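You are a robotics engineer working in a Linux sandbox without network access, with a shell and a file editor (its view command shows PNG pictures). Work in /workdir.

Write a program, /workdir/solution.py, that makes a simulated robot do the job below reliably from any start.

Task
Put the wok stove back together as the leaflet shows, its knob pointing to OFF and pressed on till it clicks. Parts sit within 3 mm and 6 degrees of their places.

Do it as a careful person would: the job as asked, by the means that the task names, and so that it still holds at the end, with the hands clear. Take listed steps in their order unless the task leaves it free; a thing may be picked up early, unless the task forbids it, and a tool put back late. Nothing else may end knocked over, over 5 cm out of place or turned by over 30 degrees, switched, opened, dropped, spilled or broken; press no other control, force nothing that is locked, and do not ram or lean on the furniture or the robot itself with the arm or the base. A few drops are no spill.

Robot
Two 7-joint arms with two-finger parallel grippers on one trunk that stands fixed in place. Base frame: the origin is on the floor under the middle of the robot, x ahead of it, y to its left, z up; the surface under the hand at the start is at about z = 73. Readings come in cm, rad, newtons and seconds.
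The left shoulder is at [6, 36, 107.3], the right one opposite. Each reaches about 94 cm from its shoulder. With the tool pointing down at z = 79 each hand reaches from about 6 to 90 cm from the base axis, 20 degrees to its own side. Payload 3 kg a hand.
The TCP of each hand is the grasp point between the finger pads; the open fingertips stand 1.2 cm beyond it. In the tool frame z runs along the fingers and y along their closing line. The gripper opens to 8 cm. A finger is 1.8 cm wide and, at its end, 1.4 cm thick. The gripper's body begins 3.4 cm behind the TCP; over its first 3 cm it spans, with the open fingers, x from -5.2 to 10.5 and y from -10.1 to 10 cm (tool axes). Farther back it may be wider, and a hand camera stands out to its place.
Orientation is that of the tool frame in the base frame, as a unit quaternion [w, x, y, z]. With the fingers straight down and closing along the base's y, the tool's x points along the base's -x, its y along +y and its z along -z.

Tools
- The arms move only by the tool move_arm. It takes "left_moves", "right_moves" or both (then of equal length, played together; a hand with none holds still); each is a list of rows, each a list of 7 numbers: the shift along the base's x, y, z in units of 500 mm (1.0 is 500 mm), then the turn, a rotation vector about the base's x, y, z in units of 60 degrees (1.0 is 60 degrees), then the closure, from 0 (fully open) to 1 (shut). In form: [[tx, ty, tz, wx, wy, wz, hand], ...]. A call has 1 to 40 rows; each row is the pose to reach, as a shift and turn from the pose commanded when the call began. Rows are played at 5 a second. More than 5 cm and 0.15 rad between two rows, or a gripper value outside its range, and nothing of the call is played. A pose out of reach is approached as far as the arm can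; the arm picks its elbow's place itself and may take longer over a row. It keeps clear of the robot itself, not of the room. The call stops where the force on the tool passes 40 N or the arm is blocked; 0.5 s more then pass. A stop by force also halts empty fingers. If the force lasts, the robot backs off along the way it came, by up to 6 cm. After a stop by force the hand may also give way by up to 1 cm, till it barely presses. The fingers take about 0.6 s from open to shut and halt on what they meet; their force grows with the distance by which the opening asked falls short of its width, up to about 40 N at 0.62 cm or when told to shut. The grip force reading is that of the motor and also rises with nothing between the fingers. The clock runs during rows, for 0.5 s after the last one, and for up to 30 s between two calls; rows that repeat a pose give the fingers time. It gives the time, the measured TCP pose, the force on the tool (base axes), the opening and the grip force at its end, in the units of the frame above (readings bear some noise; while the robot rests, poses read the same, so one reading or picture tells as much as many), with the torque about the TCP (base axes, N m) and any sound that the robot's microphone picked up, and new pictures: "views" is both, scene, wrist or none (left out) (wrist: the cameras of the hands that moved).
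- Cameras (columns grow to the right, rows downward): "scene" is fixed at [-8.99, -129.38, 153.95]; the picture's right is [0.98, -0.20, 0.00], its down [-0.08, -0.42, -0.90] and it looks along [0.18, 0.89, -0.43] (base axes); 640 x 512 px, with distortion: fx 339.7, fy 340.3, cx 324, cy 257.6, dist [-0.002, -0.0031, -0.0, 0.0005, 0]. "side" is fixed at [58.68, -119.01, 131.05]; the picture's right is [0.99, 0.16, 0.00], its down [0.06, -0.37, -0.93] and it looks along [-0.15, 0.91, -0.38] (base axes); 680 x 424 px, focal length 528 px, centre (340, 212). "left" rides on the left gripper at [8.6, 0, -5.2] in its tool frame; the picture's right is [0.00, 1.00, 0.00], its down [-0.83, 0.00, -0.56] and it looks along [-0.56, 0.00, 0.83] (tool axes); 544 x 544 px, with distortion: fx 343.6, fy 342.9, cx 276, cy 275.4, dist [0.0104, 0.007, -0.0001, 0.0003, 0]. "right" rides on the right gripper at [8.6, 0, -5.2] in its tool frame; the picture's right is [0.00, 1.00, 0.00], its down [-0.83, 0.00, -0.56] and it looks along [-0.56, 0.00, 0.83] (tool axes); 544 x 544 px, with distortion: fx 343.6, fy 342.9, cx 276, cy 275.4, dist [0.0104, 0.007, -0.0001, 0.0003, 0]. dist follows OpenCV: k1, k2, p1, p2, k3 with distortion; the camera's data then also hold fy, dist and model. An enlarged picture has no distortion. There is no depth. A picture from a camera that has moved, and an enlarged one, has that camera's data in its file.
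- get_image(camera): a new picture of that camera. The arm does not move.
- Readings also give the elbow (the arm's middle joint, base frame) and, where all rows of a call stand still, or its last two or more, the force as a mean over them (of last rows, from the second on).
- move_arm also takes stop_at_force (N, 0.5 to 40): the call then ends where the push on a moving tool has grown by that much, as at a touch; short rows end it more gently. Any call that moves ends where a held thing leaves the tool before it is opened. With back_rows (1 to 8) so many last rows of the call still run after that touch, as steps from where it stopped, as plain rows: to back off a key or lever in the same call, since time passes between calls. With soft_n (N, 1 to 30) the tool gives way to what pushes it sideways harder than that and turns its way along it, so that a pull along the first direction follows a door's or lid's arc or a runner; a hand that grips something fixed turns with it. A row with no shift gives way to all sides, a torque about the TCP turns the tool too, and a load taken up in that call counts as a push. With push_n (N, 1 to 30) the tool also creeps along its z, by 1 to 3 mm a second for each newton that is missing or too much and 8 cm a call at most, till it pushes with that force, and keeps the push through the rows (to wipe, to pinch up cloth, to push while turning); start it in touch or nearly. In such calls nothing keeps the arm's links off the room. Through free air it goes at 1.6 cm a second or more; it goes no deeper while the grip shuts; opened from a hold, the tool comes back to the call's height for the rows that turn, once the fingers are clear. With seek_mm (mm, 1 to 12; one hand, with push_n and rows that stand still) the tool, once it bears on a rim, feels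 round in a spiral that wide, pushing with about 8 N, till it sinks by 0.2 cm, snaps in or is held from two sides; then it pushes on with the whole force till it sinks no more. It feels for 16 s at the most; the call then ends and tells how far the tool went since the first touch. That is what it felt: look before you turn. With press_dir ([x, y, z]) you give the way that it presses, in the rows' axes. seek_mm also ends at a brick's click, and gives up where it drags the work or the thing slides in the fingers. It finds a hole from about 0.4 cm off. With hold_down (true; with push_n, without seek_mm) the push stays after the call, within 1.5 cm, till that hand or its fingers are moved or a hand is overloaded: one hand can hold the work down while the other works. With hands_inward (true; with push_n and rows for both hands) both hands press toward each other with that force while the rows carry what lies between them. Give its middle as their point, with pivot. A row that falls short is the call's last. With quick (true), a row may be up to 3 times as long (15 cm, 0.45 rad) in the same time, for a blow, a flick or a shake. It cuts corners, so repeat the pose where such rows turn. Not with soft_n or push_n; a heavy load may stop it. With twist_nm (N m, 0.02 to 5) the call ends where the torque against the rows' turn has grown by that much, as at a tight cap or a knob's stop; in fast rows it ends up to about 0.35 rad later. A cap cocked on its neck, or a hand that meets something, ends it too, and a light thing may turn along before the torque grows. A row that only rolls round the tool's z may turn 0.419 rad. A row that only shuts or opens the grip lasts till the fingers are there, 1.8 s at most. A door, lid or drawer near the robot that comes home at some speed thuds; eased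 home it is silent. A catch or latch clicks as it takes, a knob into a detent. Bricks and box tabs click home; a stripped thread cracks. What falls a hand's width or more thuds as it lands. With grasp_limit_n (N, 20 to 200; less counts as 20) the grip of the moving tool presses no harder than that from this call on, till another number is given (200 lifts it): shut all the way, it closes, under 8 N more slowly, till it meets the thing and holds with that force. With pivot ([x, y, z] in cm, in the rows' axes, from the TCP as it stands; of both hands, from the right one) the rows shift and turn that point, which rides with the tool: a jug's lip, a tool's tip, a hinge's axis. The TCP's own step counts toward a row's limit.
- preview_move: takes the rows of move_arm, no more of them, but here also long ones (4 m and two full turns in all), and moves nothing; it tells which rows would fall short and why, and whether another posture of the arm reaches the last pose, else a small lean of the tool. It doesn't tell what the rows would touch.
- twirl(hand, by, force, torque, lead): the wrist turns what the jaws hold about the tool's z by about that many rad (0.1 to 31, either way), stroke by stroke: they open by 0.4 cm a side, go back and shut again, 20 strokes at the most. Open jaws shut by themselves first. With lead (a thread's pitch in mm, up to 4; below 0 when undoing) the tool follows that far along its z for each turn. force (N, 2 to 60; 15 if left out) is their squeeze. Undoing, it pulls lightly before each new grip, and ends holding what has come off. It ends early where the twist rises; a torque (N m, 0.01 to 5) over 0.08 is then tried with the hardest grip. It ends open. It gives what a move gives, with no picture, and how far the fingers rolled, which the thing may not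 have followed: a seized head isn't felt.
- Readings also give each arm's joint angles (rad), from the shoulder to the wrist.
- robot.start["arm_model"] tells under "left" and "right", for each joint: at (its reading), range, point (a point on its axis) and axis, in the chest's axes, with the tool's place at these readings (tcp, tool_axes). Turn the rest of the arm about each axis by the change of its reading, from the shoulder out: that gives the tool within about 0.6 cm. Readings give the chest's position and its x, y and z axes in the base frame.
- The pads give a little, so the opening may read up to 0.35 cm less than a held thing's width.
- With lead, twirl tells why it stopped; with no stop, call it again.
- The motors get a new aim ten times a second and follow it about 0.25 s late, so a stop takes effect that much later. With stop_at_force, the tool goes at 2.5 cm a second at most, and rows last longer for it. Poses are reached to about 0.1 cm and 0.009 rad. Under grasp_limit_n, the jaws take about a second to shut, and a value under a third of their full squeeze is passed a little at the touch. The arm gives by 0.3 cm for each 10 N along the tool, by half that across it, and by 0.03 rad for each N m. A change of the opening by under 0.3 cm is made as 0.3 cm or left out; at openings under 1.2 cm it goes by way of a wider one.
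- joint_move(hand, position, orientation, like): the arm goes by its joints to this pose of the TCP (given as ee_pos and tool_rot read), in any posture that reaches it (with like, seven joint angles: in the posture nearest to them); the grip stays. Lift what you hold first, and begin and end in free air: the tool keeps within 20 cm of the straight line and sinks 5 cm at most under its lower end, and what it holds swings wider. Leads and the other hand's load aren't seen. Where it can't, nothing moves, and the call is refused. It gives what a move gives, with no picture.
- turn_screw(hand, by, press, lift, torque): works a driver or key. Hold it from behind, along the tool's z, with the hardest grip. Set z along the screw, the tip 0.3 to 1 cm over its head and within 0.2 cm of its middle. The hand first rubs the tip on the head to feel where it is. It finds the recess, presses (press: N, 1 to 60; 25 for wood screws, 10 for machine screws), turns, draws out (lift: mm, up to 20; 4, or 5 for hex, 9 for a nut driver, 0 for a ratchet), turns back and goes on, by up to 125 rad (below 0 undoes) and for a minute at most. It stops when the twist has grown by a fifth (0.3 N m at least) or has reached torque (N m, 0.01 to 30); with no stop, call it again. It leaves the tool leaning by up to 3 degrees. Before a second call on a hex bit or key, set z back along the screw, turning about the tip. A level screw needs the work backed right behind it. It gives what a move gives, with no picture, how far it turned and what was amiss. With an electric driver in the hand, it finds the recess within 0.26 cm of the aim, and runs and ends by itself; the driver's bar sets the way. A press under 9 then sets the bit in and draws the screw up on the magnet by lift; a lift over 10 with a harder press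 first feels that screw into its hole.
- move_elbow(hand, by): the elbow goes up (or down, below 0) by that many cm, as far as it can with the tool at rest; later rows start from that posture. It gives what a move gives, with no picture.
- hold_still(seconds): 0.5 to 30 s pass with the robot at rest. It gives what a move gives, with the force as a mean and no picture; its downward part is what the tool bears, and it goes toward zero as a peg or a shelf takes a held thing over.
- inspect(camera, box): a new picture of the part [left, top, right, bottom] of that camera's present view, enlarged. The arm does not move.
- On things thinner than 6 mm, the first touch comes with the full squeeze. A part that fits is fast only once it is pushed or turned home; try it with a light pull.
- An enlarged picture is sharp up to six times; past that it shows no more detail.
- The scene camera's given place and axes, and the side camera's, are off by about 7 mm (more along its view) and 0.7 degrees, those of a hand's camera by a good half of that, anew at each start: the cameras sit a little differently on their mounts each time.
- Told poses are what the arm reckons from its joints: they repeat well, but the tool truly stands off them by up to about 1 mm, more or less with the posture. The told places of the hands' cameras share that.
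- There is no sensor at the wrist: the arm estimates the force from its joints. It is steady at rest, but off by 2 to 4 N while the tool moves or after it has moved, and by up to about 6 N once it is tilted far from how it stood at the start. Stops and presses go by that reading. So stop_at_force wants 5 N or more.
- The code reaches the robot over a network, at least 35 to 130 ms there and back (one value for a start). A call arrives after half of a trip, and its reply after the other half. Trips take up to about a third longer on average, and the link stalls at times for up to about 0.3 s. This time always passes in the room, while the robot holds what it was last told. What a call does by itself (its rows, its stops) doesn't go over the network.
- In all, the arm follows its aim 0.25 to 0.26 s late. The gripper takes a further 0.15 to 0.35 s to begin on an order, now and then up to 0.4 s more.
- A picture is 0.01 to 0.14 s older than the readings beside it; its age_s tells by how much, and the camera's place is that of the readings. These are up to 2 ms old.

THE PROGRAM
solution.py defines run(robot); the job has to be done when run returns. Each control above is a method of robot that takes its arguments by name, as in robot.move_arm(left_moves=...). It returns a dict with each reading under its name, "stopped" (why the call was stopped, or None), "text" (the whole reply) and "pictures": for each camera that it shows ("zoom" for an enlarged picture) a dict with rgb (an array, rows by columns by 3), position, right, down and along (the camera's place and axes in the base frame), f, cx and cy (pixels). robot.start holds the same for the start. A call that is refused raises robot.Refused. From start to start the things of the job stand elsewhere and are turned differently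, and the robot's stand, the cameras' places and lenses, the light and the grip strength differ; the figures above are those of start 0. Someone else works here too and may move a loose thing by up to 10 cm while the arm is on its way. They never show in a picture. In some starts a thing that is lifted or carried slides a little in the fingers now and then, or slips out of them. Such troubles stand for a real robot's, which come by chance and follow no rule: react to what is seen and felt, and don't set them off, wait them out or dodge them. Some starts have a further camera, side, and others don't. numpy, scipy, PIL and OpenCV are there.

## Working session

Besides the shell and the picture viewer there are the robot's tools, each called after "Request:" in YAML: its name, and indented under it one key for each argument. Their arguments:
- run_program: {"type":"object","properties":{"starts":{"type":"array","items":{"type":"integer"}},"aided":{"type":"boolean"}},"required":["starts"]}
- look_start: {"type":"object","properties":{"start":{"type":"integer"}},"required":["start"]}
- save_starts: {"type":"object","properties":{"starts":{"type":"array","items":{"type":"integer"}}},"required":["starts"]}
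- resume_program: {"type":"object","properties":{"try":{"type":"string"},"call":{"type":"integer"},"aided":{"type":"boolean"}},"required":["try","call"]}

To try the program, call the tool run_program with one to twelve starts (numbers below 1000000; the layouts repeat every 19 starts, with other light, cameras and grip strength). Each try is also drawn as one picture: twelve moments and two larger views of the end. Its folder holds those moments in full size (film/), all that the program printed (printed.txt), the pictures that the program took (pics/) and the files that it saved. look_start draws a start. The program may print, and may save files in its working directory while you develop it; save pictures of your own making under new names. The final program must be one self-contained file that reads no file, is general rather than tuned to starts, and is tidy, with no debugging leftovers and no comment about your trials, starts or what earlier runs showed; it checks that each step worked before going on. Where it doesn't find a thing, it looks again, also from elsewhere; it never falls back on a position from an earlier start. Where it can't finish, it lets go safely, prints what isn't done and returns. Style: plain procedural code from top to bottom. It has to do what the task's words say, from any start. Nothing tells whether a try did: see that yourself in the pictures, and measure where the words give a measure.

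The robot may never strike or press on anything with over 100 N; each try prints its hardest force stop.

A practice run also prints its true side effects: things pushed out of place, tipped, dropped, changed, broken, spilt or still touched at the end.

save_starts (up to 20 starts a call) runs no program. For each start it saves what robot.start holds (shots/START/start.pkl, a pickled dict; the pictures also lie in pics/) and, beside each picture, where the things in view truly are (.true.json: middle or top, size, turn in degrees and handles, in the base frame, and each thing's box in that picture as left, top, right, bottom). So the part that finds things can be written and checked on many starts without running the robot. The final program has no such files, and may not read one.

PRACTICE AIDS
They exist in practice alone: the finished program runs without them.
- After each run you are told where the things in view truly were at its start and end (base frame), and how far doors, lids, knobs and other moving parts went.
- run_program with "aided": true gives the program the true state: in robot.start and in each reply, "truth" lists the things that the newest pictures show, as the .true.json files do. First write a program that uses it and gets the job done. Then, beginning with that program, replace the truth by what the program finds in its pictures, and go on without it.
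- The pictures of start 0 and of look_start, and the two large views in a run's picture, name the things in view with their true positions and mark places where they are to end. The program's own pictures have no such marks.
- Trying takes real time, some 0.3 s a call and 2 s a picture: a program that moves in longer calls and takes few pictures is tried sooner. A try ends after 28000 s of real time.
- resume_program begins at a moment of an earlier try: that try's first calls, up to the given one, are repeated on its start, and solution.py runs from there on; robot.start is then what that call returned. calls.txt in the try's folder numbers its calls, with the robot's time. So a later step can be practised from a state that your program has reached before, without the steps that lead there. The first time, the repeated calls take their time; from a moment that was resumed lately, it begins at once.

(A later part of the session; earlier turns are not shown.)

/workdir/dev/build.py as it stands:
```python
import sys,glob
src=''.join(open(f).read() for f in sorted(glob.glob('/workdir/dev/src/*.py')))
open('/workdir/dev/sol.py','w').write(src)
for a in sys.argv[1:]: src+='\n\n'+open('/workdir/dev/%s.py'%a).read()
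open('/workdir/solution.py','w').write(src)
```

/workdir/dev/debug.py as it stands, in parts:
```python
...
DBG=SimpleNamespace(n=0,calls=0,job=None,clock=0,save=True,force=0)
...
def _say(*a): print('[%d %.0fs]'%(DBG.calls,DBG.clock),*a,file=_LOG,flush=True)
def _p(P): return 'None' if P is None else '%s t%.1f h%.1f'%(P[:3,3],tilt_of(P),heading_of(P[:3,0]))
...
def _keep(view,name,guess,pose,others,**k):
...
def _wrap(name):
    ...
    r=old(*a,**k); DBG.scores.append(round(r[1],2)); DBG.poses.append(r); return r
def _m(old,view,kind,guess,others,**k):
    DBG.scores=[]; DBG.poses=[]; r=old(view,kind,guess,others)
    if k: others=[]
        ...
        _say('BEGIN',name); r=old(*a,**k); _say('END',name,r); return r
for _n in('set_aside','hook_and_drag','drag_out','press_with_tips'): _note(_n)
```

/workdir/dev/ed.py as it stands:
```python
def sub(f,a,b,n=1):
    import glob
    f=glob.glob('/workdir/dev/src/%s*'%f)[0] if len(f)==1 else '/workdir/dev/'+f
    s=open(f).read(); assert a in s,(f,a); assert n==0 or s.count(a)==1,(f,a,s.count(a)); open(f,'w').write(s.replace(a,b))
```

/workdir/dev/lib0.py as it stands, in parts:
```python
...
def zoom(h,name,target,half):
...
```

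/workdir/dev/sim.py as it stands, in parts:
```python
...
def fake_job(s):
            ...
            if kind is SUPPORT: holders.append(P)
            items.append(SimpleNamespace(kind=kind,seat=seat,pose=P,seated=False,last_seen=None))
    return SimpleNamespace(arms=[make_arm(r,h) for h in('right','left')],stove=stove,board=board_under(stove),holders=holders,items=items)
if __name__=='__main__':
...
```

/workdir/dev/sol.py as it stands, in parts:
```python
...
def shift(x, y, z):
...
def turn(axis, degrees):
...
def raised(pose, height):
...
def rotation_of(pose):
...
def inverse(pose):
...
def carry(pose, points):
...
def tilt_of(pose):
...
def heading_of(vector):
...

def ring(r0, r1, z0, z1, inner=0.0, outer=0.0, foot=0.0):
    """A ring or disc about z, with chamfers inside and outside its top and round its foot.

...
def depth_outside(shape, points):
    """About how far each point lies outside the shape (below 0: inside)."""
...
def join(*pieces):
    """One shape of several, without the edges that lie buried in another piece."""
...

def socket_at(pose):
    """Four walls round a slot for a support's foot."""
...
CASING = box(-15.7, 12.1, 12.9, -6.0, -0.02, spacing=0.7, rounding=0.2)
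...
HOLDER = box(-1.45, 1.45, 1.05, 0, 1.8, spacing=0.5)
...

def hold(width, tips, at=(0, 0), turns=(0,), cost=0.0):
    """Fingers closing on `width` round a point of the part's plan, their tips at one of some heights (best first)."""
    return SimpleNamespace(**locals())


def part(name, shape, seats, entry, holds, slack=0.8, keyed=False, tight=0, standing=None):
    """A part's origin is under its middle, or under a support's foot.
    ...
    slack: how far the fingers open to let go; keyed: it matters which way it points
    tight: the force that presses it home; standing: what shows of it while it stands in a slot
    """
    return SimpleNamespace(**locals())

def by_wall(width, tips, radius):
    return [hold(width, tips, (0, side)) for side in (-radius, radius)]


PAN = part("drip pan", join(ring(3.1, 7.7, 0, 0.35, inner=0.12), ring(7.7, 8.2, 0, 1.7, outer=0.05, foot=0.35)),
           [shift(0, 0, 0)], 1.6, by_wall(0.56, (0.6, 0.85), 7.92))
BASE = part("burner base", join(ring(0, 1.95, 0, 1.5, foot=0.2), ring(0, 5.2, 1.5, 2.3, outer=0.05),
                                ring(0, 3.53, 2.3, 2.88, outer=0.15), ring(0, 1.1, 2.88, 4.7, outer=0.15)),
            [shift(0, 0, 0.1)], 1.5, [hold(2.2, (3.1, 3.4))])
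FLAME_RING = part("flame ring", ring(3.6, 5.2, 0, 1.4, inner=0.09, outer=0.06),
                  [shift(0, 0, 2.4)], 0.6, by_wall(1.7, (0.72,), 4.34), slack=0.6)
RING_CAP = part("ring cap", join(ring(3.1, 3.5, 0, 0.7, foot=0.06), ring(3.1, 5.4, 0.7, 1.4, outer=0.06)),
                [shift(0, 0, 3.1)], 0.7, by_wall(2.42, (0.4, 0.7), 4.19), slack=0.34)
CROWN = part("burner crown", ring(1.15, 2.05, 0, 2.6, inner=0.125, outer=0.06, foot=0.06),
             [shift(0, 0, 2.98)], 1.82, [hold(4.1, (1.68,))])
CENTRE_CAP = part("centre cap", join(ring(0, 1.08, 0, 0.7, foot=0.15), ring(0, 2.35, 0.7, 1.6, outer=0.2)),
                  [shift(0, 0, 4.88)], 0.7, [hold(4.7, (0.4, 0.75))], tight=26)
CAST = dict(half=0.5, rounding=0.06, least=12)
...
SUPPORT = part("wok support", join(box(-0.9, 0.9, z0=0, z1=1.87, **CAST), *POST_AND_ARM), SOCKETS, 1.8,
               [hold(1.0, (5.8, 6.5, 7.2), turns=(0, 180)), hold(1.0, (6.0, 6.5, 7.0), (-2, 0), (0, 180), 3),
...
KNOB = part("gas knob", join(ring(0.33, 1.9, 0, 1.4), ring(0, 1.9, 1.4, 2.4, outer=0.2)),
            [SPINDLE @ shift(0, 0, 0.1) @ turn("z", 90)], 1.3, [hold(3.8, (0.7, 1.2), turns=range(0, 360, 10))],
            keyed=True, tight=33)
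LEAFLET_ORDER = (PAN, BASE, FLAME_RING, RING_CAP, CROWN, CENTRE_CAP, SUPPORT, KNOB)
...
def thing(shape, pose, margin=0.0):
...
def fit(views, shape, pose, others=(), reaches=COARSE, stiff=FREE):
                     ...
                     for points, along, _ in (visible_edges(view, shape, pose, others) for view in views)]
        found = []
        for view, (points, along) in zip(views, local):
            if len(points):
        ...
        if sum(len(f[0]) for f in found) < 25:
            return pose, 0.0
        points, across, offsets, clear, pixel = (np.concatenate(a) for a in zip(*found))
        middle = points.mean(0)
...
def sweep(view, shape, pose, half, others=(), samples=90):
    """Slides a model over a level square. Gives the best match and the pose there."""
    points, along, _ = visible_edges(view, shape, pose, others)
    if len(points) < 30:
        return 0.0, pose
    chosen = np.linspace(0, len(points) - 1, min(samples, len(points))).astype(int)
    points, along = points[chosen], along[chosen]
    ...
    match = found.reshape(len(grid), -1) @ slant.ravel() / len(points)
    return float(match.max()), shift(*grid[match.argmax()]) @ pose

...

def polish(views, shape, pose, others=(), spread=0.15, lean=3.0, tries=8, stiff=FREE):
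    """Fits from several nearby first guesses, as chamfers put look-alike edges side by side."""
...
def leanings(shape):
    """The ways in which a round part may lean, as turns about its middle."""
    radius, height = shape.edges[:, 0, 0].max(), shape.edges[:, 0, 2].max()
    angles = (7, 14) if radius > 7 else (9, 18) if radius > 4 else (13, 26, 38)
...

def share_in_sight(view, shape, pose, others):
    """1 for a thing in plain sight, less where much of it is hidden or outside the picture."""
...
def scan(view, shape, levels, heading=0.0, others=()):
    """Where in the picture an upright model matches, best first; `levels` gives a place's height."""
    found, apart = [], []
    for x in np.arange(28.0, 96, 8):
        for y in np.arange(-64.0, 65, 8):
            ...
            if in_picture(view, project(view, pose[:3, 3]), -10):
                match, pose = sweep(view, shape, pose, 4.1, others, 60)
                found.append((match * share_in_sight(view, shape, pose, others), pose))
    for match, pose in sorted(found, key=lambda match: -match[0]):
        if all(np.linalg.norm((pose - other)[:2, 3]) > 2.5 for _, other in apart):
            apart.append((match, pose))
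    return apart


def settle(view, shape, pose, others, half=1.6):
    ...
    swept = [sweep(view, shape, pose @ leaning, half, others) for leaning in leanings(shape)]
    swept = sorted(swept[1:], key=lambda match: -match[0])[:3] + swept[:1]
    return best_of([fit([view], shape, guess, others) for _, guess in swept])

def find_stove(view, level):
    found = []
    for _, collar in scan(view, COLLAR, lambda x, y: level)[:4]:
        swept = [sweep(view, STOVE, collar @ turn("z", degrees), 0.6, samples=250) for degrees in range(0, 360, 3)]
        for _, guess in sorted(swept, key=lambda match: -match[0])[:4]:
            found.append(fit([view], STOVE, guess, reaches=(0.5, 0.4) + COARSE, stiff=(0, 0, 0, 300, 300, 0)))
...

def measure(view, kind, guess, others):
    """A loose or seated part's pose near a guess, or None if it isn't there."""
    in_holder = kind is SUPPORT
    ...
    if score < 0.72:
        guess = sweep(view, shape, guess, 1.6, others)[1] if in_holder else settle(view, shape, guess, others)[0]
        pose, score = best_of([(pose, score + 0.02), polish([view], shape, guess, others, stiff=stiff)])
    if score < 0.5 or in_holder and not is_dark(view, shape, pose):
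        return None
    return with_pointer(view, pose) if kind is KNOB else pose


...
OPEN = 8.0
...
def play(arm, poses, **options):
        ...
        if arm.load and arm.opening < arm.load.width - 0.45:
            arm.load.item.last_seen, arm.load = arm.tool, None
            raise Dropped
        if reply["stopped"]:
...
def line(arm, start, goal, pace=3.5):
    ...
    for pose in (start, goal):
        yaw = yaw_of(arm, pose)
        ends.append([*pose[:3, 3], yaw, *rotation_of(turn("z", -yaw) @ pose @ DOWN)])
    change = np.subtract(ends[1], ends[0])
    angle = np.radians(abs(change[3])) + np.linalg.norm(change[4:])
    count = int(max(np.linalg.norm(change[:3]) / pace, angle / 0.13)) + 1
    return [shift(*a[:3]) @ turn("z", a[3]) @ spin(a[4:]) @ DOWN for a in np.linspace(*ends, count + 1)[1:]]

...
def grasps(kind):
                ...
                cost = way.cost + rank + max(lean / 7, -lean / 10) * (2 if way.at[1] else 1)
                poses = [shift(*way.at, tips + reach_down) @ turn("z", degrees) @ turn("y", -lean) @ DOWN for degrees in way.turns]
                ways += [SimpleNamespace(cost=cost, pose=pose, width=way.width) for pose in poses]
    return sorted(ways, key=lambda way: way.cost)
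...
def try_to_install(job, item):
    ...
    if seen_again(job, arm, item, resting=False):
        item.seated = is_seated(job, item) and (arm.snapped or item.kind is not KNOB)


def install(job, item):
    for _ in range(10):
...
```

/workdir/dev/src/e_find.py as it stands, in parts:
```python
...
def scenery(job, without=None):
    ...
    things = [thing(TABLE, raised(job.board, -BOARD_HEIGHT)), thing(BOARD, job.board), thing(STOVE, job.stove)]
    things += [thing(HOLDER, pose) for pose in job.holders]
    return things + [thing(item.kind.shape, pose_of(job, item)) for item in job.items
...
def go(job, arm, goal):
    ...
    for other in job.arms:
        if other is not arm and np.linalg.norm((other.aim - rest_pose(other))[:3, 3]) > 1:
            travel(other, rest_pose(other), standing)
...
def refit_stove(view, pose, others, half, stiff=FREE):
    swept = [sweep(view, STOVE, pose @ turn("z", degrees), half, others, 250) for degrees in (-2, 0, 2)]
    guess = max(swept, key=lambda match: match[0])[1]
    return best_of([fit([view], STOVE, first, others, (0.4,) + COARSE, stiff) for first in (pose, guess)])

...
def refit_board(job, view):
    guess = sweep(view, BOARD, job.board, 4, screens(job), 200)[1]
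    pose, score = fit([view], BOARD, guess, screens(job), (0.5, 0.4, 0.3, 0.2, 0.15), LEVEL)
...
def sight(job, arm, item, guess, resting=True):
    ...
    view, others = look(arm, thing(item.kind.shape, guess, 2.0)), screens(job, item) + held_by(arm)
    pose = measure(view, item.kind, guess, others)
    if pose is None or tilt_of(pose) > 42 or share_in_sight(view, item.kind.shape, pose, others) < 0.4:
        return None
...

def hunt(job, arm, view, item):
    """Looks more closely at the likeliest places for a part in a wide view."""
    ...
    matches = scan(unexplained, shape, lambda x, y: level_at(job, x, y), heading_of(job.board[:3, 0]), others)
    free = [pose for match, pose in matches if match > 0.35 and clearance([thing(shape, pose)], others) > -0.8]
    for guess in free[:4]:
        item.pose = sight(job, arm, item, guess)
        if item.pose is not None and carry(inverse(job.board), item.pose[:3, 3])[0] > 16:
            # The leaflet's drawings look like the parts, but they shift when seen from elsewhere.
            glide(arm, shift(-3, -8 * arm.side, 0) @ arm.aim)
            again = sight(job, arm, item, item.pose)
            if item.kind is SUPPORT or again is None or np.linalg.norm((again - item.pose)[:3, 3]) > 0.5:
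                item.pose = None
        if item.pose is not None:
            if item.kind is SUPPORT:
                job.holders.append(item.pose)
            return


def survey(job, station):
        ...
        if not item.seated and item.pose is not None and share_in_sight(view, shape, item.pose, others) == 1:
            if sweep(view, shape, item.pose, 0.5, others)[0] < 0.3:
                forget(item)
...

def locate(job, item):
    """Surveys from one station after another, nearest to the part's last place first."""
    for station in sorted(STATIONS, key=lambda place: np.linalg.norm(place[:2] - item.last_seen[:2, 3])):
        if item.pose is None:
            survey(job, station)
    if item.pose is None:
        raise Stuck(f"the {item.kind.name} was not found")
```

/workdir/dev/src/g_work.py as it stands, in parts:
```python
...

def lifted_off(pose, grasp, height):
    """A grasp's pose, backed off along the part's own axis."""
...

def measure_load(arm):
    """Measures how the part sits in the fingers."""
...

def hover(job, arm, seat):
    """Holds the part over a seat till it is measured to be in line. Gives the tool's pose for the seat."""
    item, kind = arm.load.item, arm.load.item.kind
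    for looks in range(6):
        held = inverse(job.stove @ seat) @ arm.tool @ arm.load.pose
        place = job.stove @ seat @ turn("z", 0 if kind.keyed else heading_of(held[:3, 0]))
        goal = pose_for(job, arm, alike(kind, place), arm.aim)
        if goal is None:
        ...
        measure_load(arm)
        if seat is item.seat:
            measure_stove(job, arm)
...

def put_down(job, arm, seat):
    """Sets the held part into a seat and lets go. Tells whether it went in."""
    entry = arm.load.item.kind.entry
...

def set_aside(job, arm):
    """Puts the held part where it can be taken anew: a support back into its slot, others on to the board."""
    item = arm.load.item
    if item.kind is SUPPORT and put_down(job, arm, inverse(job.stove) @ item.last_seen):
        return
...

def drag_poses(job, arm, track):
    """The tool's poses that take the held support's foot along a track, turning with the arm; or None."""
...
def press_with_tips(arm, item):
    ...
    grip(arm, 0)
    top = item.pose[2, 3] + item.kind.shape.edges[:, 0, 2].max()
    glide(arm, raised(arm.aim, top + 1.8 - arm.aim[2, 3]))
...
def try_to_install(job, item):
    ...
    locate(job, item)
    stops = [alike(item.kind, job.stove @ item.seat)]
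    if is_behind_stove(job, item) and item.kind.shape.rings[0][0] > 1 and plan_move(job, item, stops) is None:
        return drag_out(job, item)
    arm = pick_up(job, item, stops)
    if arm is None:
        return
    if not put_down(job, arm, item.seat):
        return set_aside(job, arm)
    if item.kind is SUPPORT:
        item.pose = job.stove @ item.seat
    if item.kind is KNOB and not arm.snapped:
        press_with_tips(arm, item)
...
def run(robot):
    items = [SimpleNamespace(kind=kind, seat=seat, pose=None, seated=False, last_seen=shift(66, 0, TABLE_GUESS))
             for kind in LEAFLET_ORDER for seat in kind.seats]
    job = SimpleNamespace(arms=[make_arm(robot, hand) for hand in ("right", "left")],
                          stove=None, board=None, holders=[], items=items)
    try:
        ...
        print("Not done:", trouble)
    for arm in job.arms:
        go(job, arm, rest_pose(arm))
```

View /tmp/a.png

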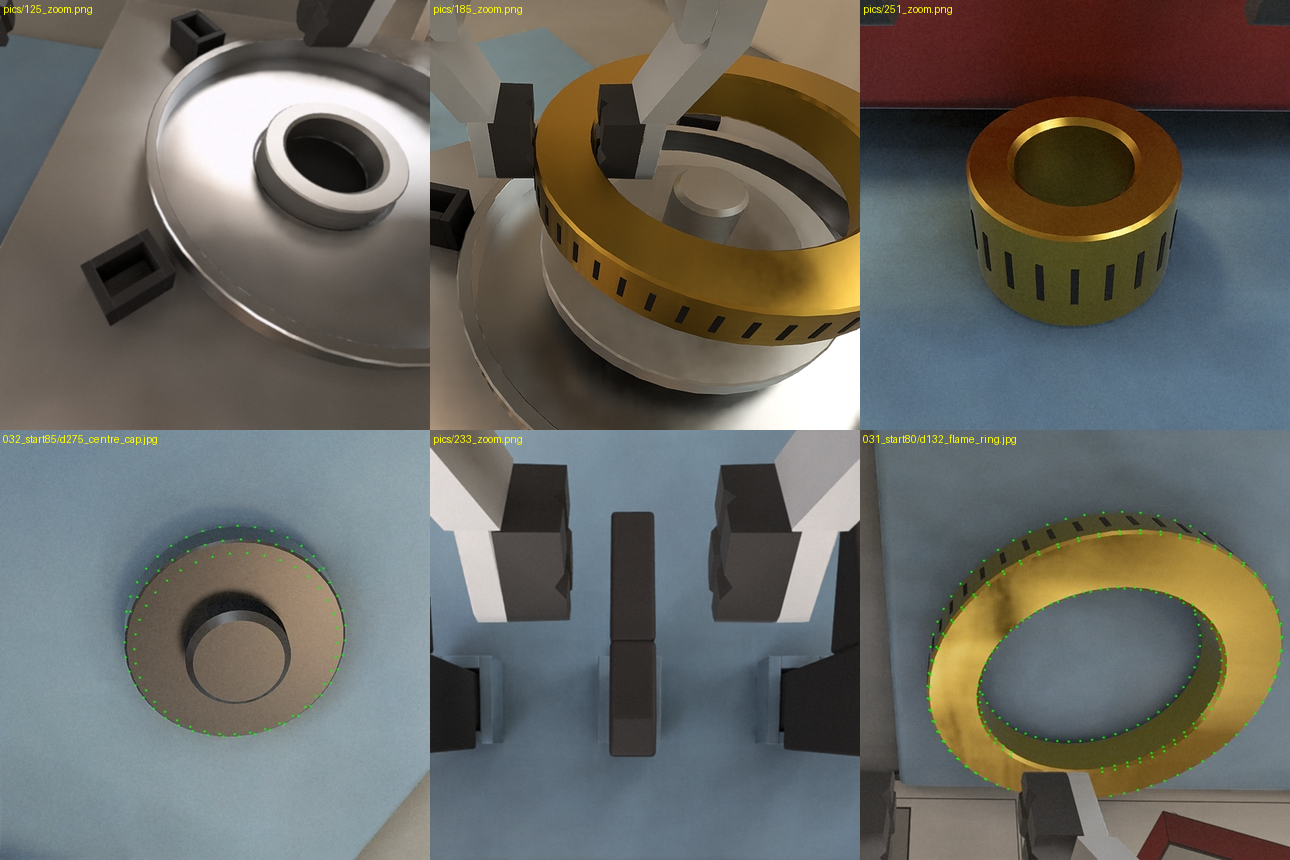

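```bash
cd /workdir && f(){ python3 - "$@" <<'E'
import sys,glob,json
d=sys.argv[1]; fs=sorted(glob.glob(d+'/pics/*zoom.png')); n=int(sys.argv[2])
print(' '.join(fs[-n:][:3]))
E
}; grep -c inspect runs/032_start88/calls.txt; A=$(awk '$1>114 && /inspect/' runs/032_start88/calls.txt | wc -l); B=$(awk '$1>181 && /inspect/' runs/032_start92/calls.txt | wc -l); python3 dev/mont.py /tmp/a.png 3 430 180 $(f runs/032_start88 $A) $(f runs/032_start92 $B)
```

```text
56
```

View /tmp/a.png

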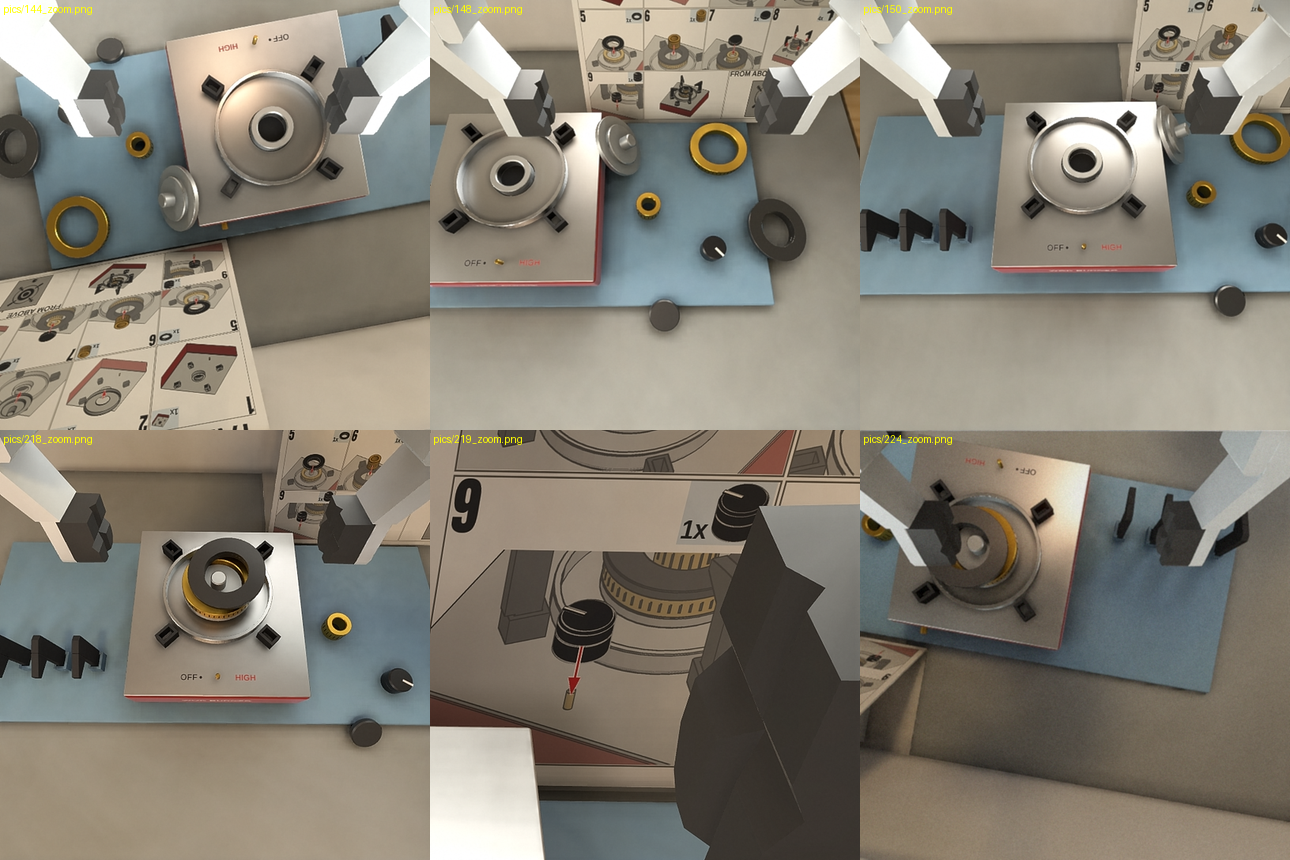

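```bash
cd /workdir/dev && cp -r src src_v6 && python3 - <<'E'
from ed import sub
# --- models
sub('a','''def hold(width, tips, at=(0, 0), turns=(0,), cost=0.0):
    """Fingers closing on `width` round a point of the part's plan, their tips at one of some heights (best first)."""
''','''def hold(width, tips, at=(0, 0), turns=(0,), cost=0.0, from_below=False):
    """Fingers closing on `width` round a point of the part's plan, their tips at one of some heights (best first)."""
''')
sub('a','slack=0.8, keyed=False, tight=0, standing=None):','slack=0.8, keyed=False, tight=0, glides=0.0, standing=None):')
sub('a','''    tight: the force that presses it home; standing: what shows of it while it stands in a slot
''','''    tight: the force that presses it home; glides: how far it slides down its guide once let go
    standing: what shows of it while it stands in a slot
''')
sub('a','''def by_wall(width, tips, radius):
    return [hold(width, tips, (0, side)) for side in (-radius, radius)]
''','''def by_wall(width, tips, radius, **options):
    return [hold(width, tips, (0, side), **options) for side in (-radius, radius)]
''')
sub('a','by_wall(0.56, (0.6, 0.85), 7.92))','by_wall(0.56, (0.6, 0.85), 7.92) + by_wall(5.2, (1.3, 0.8), 5.6, from_below=True))')
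sub('a','[hold(2.2, (3.1, 3.4))])','[hold(2.2, (3.1, 3.4)), hold(3.9, (1.3, 1.0), from_below=True)])')
sub('a','by_wall(1.7, (0.72,), 4.34), slack=0.6)','by_wall(1.7, (0.72,), 4.34) + by_wall(1.7, (1.1, 0.7), 4.34, from_below=True),\n                  slack=0.6)')
sub('a','by_wall(2.42, (0.4, 0.7), 4.19), slack=0.34)','by_wall(2.42, (0.25, 0.7), 4.19) + by_wall(2.42, (1.2,), 4.19, from_below=True),\n                slack=0.34)')
sub('a','1.82, [hold(4.1, (1.68,))])','0.72, [hold(4.1, (0.58, 1.68)), hold(4.1, (2.1, 1.3), from_below=True)], glides=1.1)')
sub('a','[hold(4.7, (0.4, 0.75))], tight=26)','[hold(4.7, (0.25, 0.75)), hold(4.7, (1.4, 1.15), from_below=True)], tight=26)')
sub('a','''[hold(3.8, (0.7, 1.2), turns=range(0, 360, 10))],
''','''
            [hold(3.8, (0.35, 0.7, 1.2), turns=range(0, 360, 10)),
             hold(3.8, (2.0, 1.3), turns=range(0, 360, 30), from_below=True)],
''')
sub('a','''def ring(r0,''','''def ring(r0,''')
sub('a','''def socket_at(pose):''','''def height_of(shape):
    return shape.edges[:, 0, 2].max()


def overturned(shape):
    return shift(0, 0, height_of(shape)) @ turn("x", 180)


def socket_at(pose):''')
sub('a','1.3, \n','1.3,\n')
# --- search
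sub('c','shape.edges[:, 0, 0].max(), shape.edges[:, 0, 2].max()','shape.edges[:, 0, 0].max(), height_of(shape)')
sub('c','''def share_in_sight(''','''def attitudes(shape):
    """A round part turned every way, with its middle over the origin and its lowest point at that level."""
    count = int(25 + 45 * shape.edges[:, 0, 0].max())
    for k in range(count):
        pose = turn("z", 137.5 * k) @ turn("y", np.degrees(np.arccos(1 - 2 * k / (count - 1))))
        points = carry(pose, shape.edges[:, 0])
        yield shift(*-points[:, :2].mean(0), -points[:, 2].min()) @ pose


def share_in_sight(''')
sub('c','''def measure(view, kind, guess, others):
    """A loose or seated part's pose near a guess, or None if it isn't there."""''','''def measure(view, kind, guess, others, either_way_up=False):
    """A loose or seated part's pose near a guess, or None if it isn't there."""''')
sub('c','''    if score < 0.5 or in_holder and not is_dark(view, shape, pose):
        return None
    return with_pointer(view, pose) if kind is KNOB else pose
''','''    if either_way_up:
        ways = [(pose, score), polish([view], shape, pose @ overturned(shape), others)]
        pose, score = best_of((pose, score + 0.03 * pose[2, 2]) for pose, score in ways)
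    if score < 0.5 or in_holder and not is_dark(view, shape, pose):
        return None
    return with_pointer(view, pose) if kind is KNOB and tilt_of(pose) < 45 else pose
''')
# --- find
sub('e','''    things += [thing(HOLDER, pose) for pose in job.holders]''','''    things += [thing(HOLDER, pose) for pose in job.holders] + job.giving_hand''')
sub('e','''        if other is not arm and np.linalg''','''        if other is not arm and not other.load and np.linalg''')
sub('e','''    pose = measure(view, item.kind, guess, others)
    if pose is None or tilt_of(pose) > 42 or share''','''    pose = measure(view, item.kind, guess, others, item.astray)
    if pose is None or tilt_of(pose) > 42 and not item.astray or share''')
sub('e','''        item.pose = sight(job, arm, item, guess)
        if item.pose is not None and carry(inverse(job.board), item.pose[:3, 3])[0] > 16:
            # The leaflet's drawings look like the parts, but they shift when seen from elsewhere.
            glide(arm, shift(-3, -8 * arm.side, 0) @ arm.aim)
            again = sight(job, arm, item, item.pose)
            if item.kind is SUPPORT or again is None or np.linalg.norm((again - item.pose)[:3, 3]) > 0.5:
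                item.pose = None
        if item.pose is not None:
            if item.kind is SUPPORT:
                job.holders.append(item.pose)
            return
''','''        item.pose = confirm(job, arm, item, guess)
        if item.pose is not None:
            if item.kind is SUPPORT:
                job.holders.append(item.pose)
            return


def rummage(job, item, station):
    """Seeks a round part that may lie any way up, on the stove or beside it, round a station's point."""
    arm, view = view_from(job, station)
    shape, standing = item.kind.shape, scenery(job)
    unexplained, matches = without_edges_of(view, standing[1:]), []
    for x, y in np.mgrid[-12:13:8, -12:13:8].reshape(2, -1).T + station[:2]:
        beyond_stove = depth_outside(CASING, carry(inverse(job.stove), [[x, y, job.stove[2, 3] - 3]]))[0]
        levels = [level_at(job, x, y)] * int(beyond_stove > -4) + [job.stove[2, 3] + rise for rise in (0.5, 3.5)] * int(beyond_stove < 4)
        matches += [sweep(unexplained, shape, shift(x, y, z) @ pose, 4.1, samples=60)[::-1]
                    for z in levels for pose in attitudes(shape)]
    fits = [fit([view], shape, guess, screens(job), (0.5, 0.4) + COARSE) for guess, _ in ranked(matches)[:60]]
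    fits = [(pose, score + sweep(unexplained, shape, pose, 0.1)[0]) for pose, score in fits
            if score > 0.35 and abs(clearance([thing(shape, pose)], standing)) < 1.8]
    for guess, _ in apart(fits, 1.0)[:4]:
        item.pose = confirm(job, arm, item, guess)
        if item.pose is not None:
            return
''')
sub('e','''def hunt(job, arm, view, item):''','''def confirm(job, arm, item, guess):
    """As `sight`; but the leaflet's drawings look like the parts, so near it the hand looks from two places."""
    pose = sight(job, arm, item, guess)
    if pose is None or carry(inverse(job.board), pose[:3, 3])[0] < 16:
        return pose
    glide(arm, shift(-3, -8 * arm.side, 0) @ arm.aim)
    again = sight(job, arm, item, pose)
    return None if item.kind is SUPPORT or again is None or np.linalg.norm((again - pose)[:3, 3]) > 0.5 else pose


def hunt(job, arm, view, item):''')
sub('e','free = [pose for match, pose in matches if','free = [pose for pose, match in matches if')
s=open('src/e_find.py').read()
s=s[:s.index('def locate(job, item)')]+'''def locate(job, item):
    """Looks from one station after another, nearest to the part's last place first."""
    x, y = item.last_seen[:2, 3]
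    stations = sorted(STATIONS, key=lambda station: np.hypot(station[0] - x, station[1] - y))
    side = 1 if y > 0 else -1
    if item.astray:
        for station in (x, y, -170 * side, -30), (x, y, -20 * side, -15):
            if item.pose is None:
                rummage(job, item, station)
    for station in stations:
        if item.pose is None:
            survey(job, station)
    for station in stations:
        if item.pose is None and item.kind is not SUPPORT:
            item.astray = True
            rummage(job, item, station)
    if item.pose is None:
        raise Stuck(f"the {item.kind.name} was not found")
'''
open('src/e_find.py','w').write(s)
sub('c','''    found, apart = [], []
''','''    found = []
''')
sub('c','''                found.append((match * share_in_sight(view, shape, pose, others), pose))
    for match, pose in sorted(found, key=lambda match: -match[0]):
        if all(np.linalg.norm((pose - other)[:2, 3]) > 2.5 for _, other in apart):
            apart.append((match, pose))
    return apart
''','''                found.append((pose, match * share_in_sight(view, shape, pose, others)))
    return apart(found, 2.5)
''')
sub('c','for _, collar in scan(','for collar, _ in scan(')
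sub('c','''def polish(views''','''def apart(results, distance):
    """The results, best first, without those that lie near a better one."""
    kept = []
    for pose, score in ranked(results):
        if all(np.linalg.norm((pose - other)[:2, 3]) > distance for other, _ in kept):
            kept.append((pose, score))
    return kept


def polish(views''')
# sweep gives (pose, match) like the fits
sub('b','''        return 0.0, pose
    chosen''','''        return pose, 0.0
    chosen''')
sub('b','return float(match.max()), shift(*grid[match.argmax()]) @ pose','return shift(*grid[match.argmax()]) @ pose, float(match.max())')
sub('b','Gives the best match and the pose there.','Gives the pose where it matches best, and how well.')
sub('c','match, pose = sweep(view, shape, pose, 4.1','pose, match = sweep(view, shape, pose, 4.1')
sub('c','''    swept = sorted(swept[1:], key=lambda match: -match[0])[:3] + swept[:1]
    return best_of([fit([view], shape, guess, others) for _, guess in swept])''','''    return best_of([fit([view], shape, guess, others) for guess, _ in ranked(swept[1:])[:3] + swept[:1]])''')
sub('c','for _, guess in sorted(swept, key=lambda match: -match[0])[:4]:','for guess, _ in ranked(swept)[:4]:')
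sub('c','guess = sweep(view, shape, guess, 1.6, others)[1] if in_holder','guess = sweep(view, shape, guess, 1.6, others)[0] if in_holder')
sub('e','''    guess = max(swept, key=lambda match: match[0])[1]
''','''    guess = best_of(swept)[0]
''')
sub('e','screens(job), 200)[1]','screens(job), 200)[0]')
sub('e','0.5, others)[0] < 0.3','0.5, others)[1] < 0.3')
sub('e','samples=60)[::-1]','samples=60)')
sub('e','pose, 0.1)[0])','pose, 0.1)[1])')
# --- arms
sub('d','arm.load.item.last_seen, arm.load = arm.tool, None\n','item, arm.load = arm.load.item, None\n            item.pose, item.last_seen, item.astray = None, arm.tool, item.kind is not SUPPORT\n')
# --- planning
sub('f','''                poses = [shift(*way.at, tips + reach_down) @ turn("z", degrees) @ turn("y", -lean) @ DOWN for degrees in way.turns]
''','''                spot = shift(*way.at, tips) @ turn("y", 180 * way.from_below) @ shift(0, 0, reach_down)
                poses = [spot @ turn("z", degrees) @ turn("y", -lean) @ DOWN for degrees in way.turns]
''')
sub('f','''    yaw = yaw_of(arm, pose)
    twist = abs(yaw - easiest_yaw(arm, pose))
    if reach < 0.4 or twist > 150:
        return np.inf
    across = max(-arm.side * pose[1, 3] - 12, 0)
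    return max(3 - reach, 0) ** 2 + max(twist - 115, 0) / 20 + abs(yaw - yaw_of(arm, before)) / 150 + across / 4''','''    yaw, sideways = yaw_of(arm, pose), max(tilt_of(pose @ DOWN) - 50, 0)
    twist = abs(yaw - easiest_yaw(arm, pose)) + 1.2 * sideways
    if reach < 0.4 or twist > 150 or sideways > 50:
        return np.inf
    across = max(-arm.side * pose[1, 3] - 12, 0)
    turning = abs(yaw - yaw_of(arm, before))
    return max(3 - reach, 0) ** 2 + max(twist - 115, 0) / 20 + turning / 150 + across / 4 + sideways / 10''')
sub('f','''        for arm in job.arms:
            cost, pick''','''        for arm in (arm for arm in job.arms if not arm.load):
            cost, pick''')
# --- work
s=open('src/g_work.py').read()
a=s.index('def lifted_off'); b=s.index('def measure_load')
s=s[:a]+'''def backed_off(pose, grasp, distance):
    """A grasp's pose on a part, backed off along the part's own axis."""
    return pose @ shift(0, 0, -distance * np.sign(grasp[2, 2])) @ grasp


def take_hold(job, item, stops):
    """Closes in on a part, measuring it anew on the way, and grips it. Gives the arm that holds it, or None."""
    for distance in (11, 4):
        plan = plan_move(job, item, stops) or plan_move(job, item, [])
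        if plan is None:
            raise Stuck(f"there is no way to take hold of the {item.kind.name}")
        arm = plan.arm
        grip(arm, plan.width + APPROACH_SLACK if distance < 5 else OPEN)
        go(job, arm, within_reach(arm, backed_off(item.pose, plan.grasp, distance), 0.4))
        if not seen_again(job, arm, item):
            return None
    near, goal = backed_off(item.pose, plan.grasp, 3), item.pose @ plan.grasp
    glide(arm, near)
    glide(arm, goal, 0.4, stop_at_force=14)
    if np.linalg.norm((arm.tool - goal)[:3, 3]) < 0.35:
        grip(arm, 0)
        if abs(arm.opening - plan.width) < 0.45:
            arm.load = SimpleNamespace(item=item, pose=inverse(arm.tool) @ item.pose, width=plan.width)
            forget(item)
            return arm
        grip(arm, plan.width + APPROACH_SLACK)
    glide(arm, near, 1)
    return None


def pick_up(job, item, stops):
    arm = take_hold(job, item, stops)
    if arm:
        glide(arm, raised(arm.aim, 2.5), 0.6)
    return arm


'''+s[b:]
a=s.index('def set_aside'); b=s.index('def drag_poses')
s=s[:a]+'''def stand_on_board(job, arm, attitude):
    """Sets the held part down on a free place of the board, if the hand can. Tells whether it could."""
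    for place in free_places(job, arm.load.item):
        goal = pose_for(job, arm, spun(place @ attitude), arm.aim)
        if goal is not None:
            go(job, arm, raised(goal, 3))
            measure_load(arm)
            glide(arm, raised(arm.aim, -3.5), 0.2, stop_at_force=8)
            let_go(arm)
            return True
    return False


def hand_over(job, giver):
    """Holds out a part's top side for the other hand to take. Gives the arm that holds it in the end."""
    item = giver.load.item
    place = shift(*carry(job.stove, [-25, 0, 13])) @ turn("x", 90 * giver.side)
    goal = pose_for(job, giver, spun(place), giver.aim)
    if goal is None or not go(job, giver, goal):
        return giver
    measure_load(giver)
    job.giving_hand = hand_at(giver.tool, giver.opening)
    item.pose = giver.tool @ giver.load.pose
    try:
        taker = take_hold(job, item, [spun(free_places(job, item)[0])])
    finally:
        item.pose, job.giving_hand = None, []
    if taker is None:
        return giver
    giver.load = None
    grip(giver, giver.opening + 1.5)
    glide(giver, backed_off(taker.tool @ taker.load.pose, inverse(taker.tool @ taker.load.pose) @ giver.aim, 10), 1)
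    return taker


def set_aside(job, arm):
    """Puts the held part where it can be taken anew: a support back into its slot, others upright on the board."""
    item = arm.load.item
    if item.kind is SUPPORT and put_down(job, arm, inverse(job.stove) @ item.last_seen):
        return
    if not stand_on_board(job, arm, np.eye(4)):
        arm = hand_over(job, arm)
        if not any(stand_on_board(job, arm, attitude) for attitude in (np.eye(4), overturned(item.kind.shape))):
            raise Stuck(f"there is no way to set the {item.kind.name} down")


'''+s[b:]
open('src/g_work.py','w').write(s)
sub('g','''    stops = [alike(item.kind, job.stove @ item.seat)]
    if is_behind_stove(job, item) and item.kind.shape.rings[0][0] > 1 and plan_move(job, item, stops) is None:
        return drag_out(job, item)
    arm = pick_up(job, item, stops)
    if arm is None:
        return
    if not put_down(job, arm, item.seat):
        return set_aside(job, arm)
    if item.kind is SUPPORT:
        item.pose = job.stove @ item.seat
''','''    if item.kind is CROWN and is_behind_stove(job, item) and plan_move(job, item, []) is None:
        return drag_out(job, item)
    arm = pick_up(job, item, [alike(item.kind, job.stove @ raised(item.seat, item.kind.glides))])
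    if arm is None:
        return
    if not put_down(job, arm):
        return set_aside(job, arm)
    item.pose, item.astray = job.stove @ item.seat if item.kind is SUPPORT else raised(item.pose, -item.kind.glides), False
''')
sub('g','''def hover(job, arm, seat):
    """Holds the part over a seat till it is measured to be in line. Gives the tool's pose for the seat."""
    item, kind = arm.load.item, arm.load.item.kind
    for looks in range(6):
        held = inverse(job.stove @ seat) @ arm.tool @ arm.load.pose
        place = job.stove @ seat @ turn("z", 0 if kind.keyed else heading_of(held[:3, 0]))
''','''def hover(job, arm, slot):
    """Holds the part over its seat, or another slot, till it is measured to be in line. Gives the tool's goal."""
    item, kind = arm.load.item, arm.load.item.kind
    for looks in range(6):
        place = job.stove @ raised(item.seat, kind.glides) if slot is None else slot
        if not kind.keyed:
            place = place @ turn("z", heading_of((inverse(place) @ arm.tool @ arm.load.pose)[:3, 0]))
''')
sub('g','if seat is item.seat:','if slot is None:')
sub('g','''def put_down(job, arm, seat):
    """Sets the held part into a seat and lets go.''','''def put_down(job, arm, slot=None):
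    """Sets the held part into its seat, or another slot, and lets go.''')
sub('g','hover(job, arm, seat)\n','hover(job, arm, slot)\n')
sub('g','put_down(job, arm, inverse(job.stove) @ item.last_seen)','put_down(job, arm, item.last_seen)')
sub('g','item.kind.shape.edges[:, 0, 2].max()','height_of(item.kind.shape)')
sub('g','seated=False, last_seen','seated=False, astray=False, last_seen')
sub('g','holders=[], items','holders=[], giving_hand=[], items')
sub('sim.py','holders=holders,','holders=holders,giving_hand=[],'); sub('sim.py','seated=False,last_seen=None','seated=False,astray=False,last_seen=P')
sub('debug.py','def _m(old,view,kind,guess,others,**k):\n    DBG.scores=[]; DBG.poses=[]; r=old(view,kind,guess,others)','def _m(old,view,kind,guess,others,*a,**k):\n    DBG.scores=[]; DBG.poses=[]; r=old(view,kind,guess,others,*a)')
sub('debug.py',"for _n in('set_aside',","for _n in('stand_on_board','set_aside',")
open('debug.py','a').write('''@_wrap('hand_over')
def _(old,job,arm): _say('BEGIN hand_over',arm.hand); r=old(job,arm); _say('END hand_over',r.hand); return r
@_wrap('rummage')
def _(old,job,item,station):
    DBG.wide=True; DBG.item=item; t=time.process_time(); old(job,item,station); _say('END rummage',item.kind.name,np.array(station),_p(item.pose),'%.0fs'%(time.process_time()-t))
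@_wrap('view_from')
def _(old,job,station):
    arm,view=old(job,station)
    if getattr(DBG,'wide',0): DBG.wide=False; _keep(view,'wide '+DBG.item.kind.name,None,None,scenery(job),station=station,stove=job.stove,board=job.board)
    return arm,view
''')
E
cat droptest.py | head -30; grep -n "pose = None\|glides" src/g_work.py
```

```text
def install(job,item):
    rng=DBG.rng=getattr(DBG,'rng',None) or np.random.default_rng(int(1e4*job.stove[0,3])%1000)
    for _ in range(2):
        try: locate(job,item); arm=pick_up(job,item,item.seat)
        except Stuck: return
        if arm: break
    else: return
    _,goal=best_pose(job,arm,item,job.stove@item.seat,inverse(arm.load.pose),item.kind.slack,arm.aim,least=-0.15)
    if goal is None: return
    for o in job.arms:
        if o is not arm: travel(o,rest_pose(o),scenery(job))
    global play
    real=play; got=[]
    play=lambda a,p,**k: (got.extend(p),dict(stopped=None))[1]
    travel(arm,raised(goal,item.kind.entry+1.5),scenery(job)); play=real
    k=int(rng.integers(0,min(5,len(got))))
    rows=[[*(p-arm.aim)[:3,3]/50,*rotation_of(p@inverse(arm.aim))/np.radians(60),1 if i<k else 1-(item.kind.width+.6)/8] for i,p in enumerate(got[:20])]
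    arm.robot.move_arm(**{arm.hand+'_moves':np.array(rows).tolist()}); arm.aim=got[:20][-1]; arm.load=None; arm.asked=8
    glide(arm,raised(arm.aim,5)); item.seated=False; item.pose=shift(0,0,0)
    print(item.kind.name,k,end='; ')
    if item is job.items[-1]:
        for n,st in enumerate(STATIONS[:2]):
            a,v=view_from(job,st); _draw(v,[],'end%d'%n)
77:        place = job.stove @ raised(item.seat, kind.glides) if slot is None else slot
266:    arm = pick_up(job, item, [alike(item.kind, job.stove @ raised(item.seat, item.kind.glides))])
271:    item.pose, item.astray = job.stove @ item.seat if item.kind is SUPPORT else raised(item.pose, -item.kind.glides), False
```

```bash
cd /workdir/dev && python3 - <<'E'
from ed import sub
sub('d','None, arm.tool, item.kind is not SUPPORT','None, arm.tool, True')
sub('c','    if either_way_up:\n','    if either_way_up and not in_holder:\n')
sub('e','''    if item.astray:
        for station in (x''','''    if item.astray and item.kind is not SUPPORT:
        for station in (x''')
sub('g','''        taker = take_hold(job, item, [spun(free_places(job, item)[0])])
    finally:
        item.pose, job.giving_hand = None, []
''','''        taker = take_hold(job, item, [spun(free_places(job, item)[0])])
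    except Stuck:
        taker = None
    item.pose, job.giving_hand = None, []
''')
sub('g','''    item.pose, item.astray = job.stove @ item.seat if item.kind is SUPPORT else raised(item.pose, -item.kind.glides), False
''','''    item.pose = job.stove @ item.seat if item.kind is SUPPORT else raised(item.pose, -item.kind.glides)
    item.astray = False
''')
sub('g','''item.kind is not KNOB)
''','''item.kind is not KNOB)
    else:
        item.astray = True
''')
open('droptest.py','w').write('''DBG.dropped=set()
def _truth(r,name):
    for t in (r.get('truth') or []):
        if t.get('name')==name: return t['centre'],t.get('tilt')
@_wrap('travel')
def _(old,arm,goal,standing):
    global play
    if not arm.load or arm.load.item.kind is SUPPORT or arm.load.item.kind.name in DBG.dropped: return old(arm,goal,standing)
    item=arm.load.item; DBG.dropped.add(item.kind.name)
    rng=DBG.rng=getattr(DBG,'rng',None) or np.random.default_rng(int(1e5*DBG.job.stove[0,3])%10000)
    real=play; got=[]
    play=lambda a,p,**k: (got.extend(p),dict(stopped=None))[1]
    old(arm,goal,standing); play=real
    far=[np.linalg.norm((p-goal)[:2,3]) for p in got]; want=rng.uniform(0,min(far[0],26))
    k=max(int(np.argmin(abs(np.array(far)-want)))-2,0); got=got[:k+5]
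    if k>12: play(arm,got[:k-5]); got=got[k-5:]; k=5
    rows=[[*(p-arm.aim)[:3,3]/50,*rotation_of(p@inverse(arm.aim))/np.radians(60),1 if i<k else 1-(arm.load.width+.5)/8] for i,p in enumerate(got)]
    r=arm.robot.move_arm(**{arm.hand+'_moves':np.array(rows).tolist()}); arm.aim=got[-1]; arm.tool=tool_pose(r,arm.hand); arm.load=None
    grip(arm,0); item.pose,item.last_seen,item.astray=None,got[min(k+2,len(got)-1)],True
    _say('DROPPED on purpose',item.kind.name,item.last_seen[:3,3])
    raise Dropped
@_wrap('install')
def _(old,job,item):
    if item.kind is not SUPPORT or not SKIP: return old(job,item)
SKIP=True
''')
E
python3 build.py debug droptest; OMP_NUM_THREADS=1 python3 t26.py 0 | tail -2
```

```text
Traceback (most recent call last):
  File "/workdir/dev/t26.py", line 9, in <module>
    r=plan_move(job,it,it.seat)
  File "/workdir/dev/sol.py", line 1065, in plan_move
    cost += best_pose(job, arm, item, places, way.pose, way.width + kind.slack, pick, limit - cost)[0]
            ~~~~~~~~~^^^^^^^^^^^^^^^^^^^^^^^^^^^^^^^^^^^^^^^^^^^^^^^^^^^^^^^^^^^^^^^^^^^^^^^^^^^^^^
  File "/workdir/dev/sol.py", line 1042, in best_pose
    poses = [place @ grasp for place in places]
             ~~~~~~^~~~~~~
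ValueError: matmul: Input operand 0 does not have enough dimensions (has 0, gufunc core with signature (n?,k),(k,m?)->(n?,m?) requires 1)
```

Request:
run_program:
  starts: [19]

```text
start 19: the program ran to its end; ended at 987 s after 492 calls; force stops 2, the hardest at 59 N; side effects: st cap was dropped, not set down; st ring cap was dropped, not set down; st crown was dropped, not set down; picture: runs/033_start19/film.png
truly, at the start (base frame, cm): drip pan middle [78.1, 34.7, 75.0], turned -81.0 degrees; burner base middle [77.8, -22.5, 76.5], turned -90.0 degrees; flame ring middle [77.8, -35.5, 74.9], turned -90.0 degrees; ring cap middle [63.8, -35.5, 74.9], turned -90.0 degrees; burner crown middle [67.7, -23.9, 75.5], turned -13.0 degrees; centre cap middle [49.0, -16.9, 74.0], turned 98.0 degrees; wok support middle [58.6, 34.0, 78.8], turned 0.0 degrees; wok support middle [58.6, 28.5, 78.8], turned 0.0 degrees; wok support middle [58.6, 23.0, 78.8], turned 0.0 degrees; wok support middle [58.6, 17.5, 78.8], turned 0.0 degrees; gas knob middle [46.9, -31.5, 74.2], turned 93.0 degrees; wok stove middle [67.9, -2.0, 78.6], turned -90.0 degrees; blue draining board middle [67.3, -2.0, 74.5], turned -90.0 degrees
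truly, at the end (base frame, cm): drip pan middle [69.0, -1.9, 82.0], turned -93.0 degrees; burner base middle [69.1, -2.0, 83.6], turned -90.0 degrees; flame ring middle [69.1, -2.1, 84.3], turned 90.0 degrees; ring cap middle [69.1, -2.0, 85.0], turned -74.0 degrees; burner crown middle [69.0, -2.0, 85.5], turned 66.0 degrees; centre cap middle [69.1, -2.0, 86.9], turned 30.0 degrees; wok support middle [58.6, 34.0, 78.8], turned 0.0 degrees; wok support middle [58.6, 28.5, 78.8], turned 0.0 degrees; wok support middle [58.6, 23.0, 78.8], turned 0.0 degrees; wok support middle [58.6, 17.5, 78.8], turned 0.0 degrees; gas knob middle [53.4, -20.9, 75.4], turned -153.0 degrees; green tray middle [42.3, -78.5, 74.5], turned -90.0 degrees
Not done: there is no way to take hold of the gas knob
```

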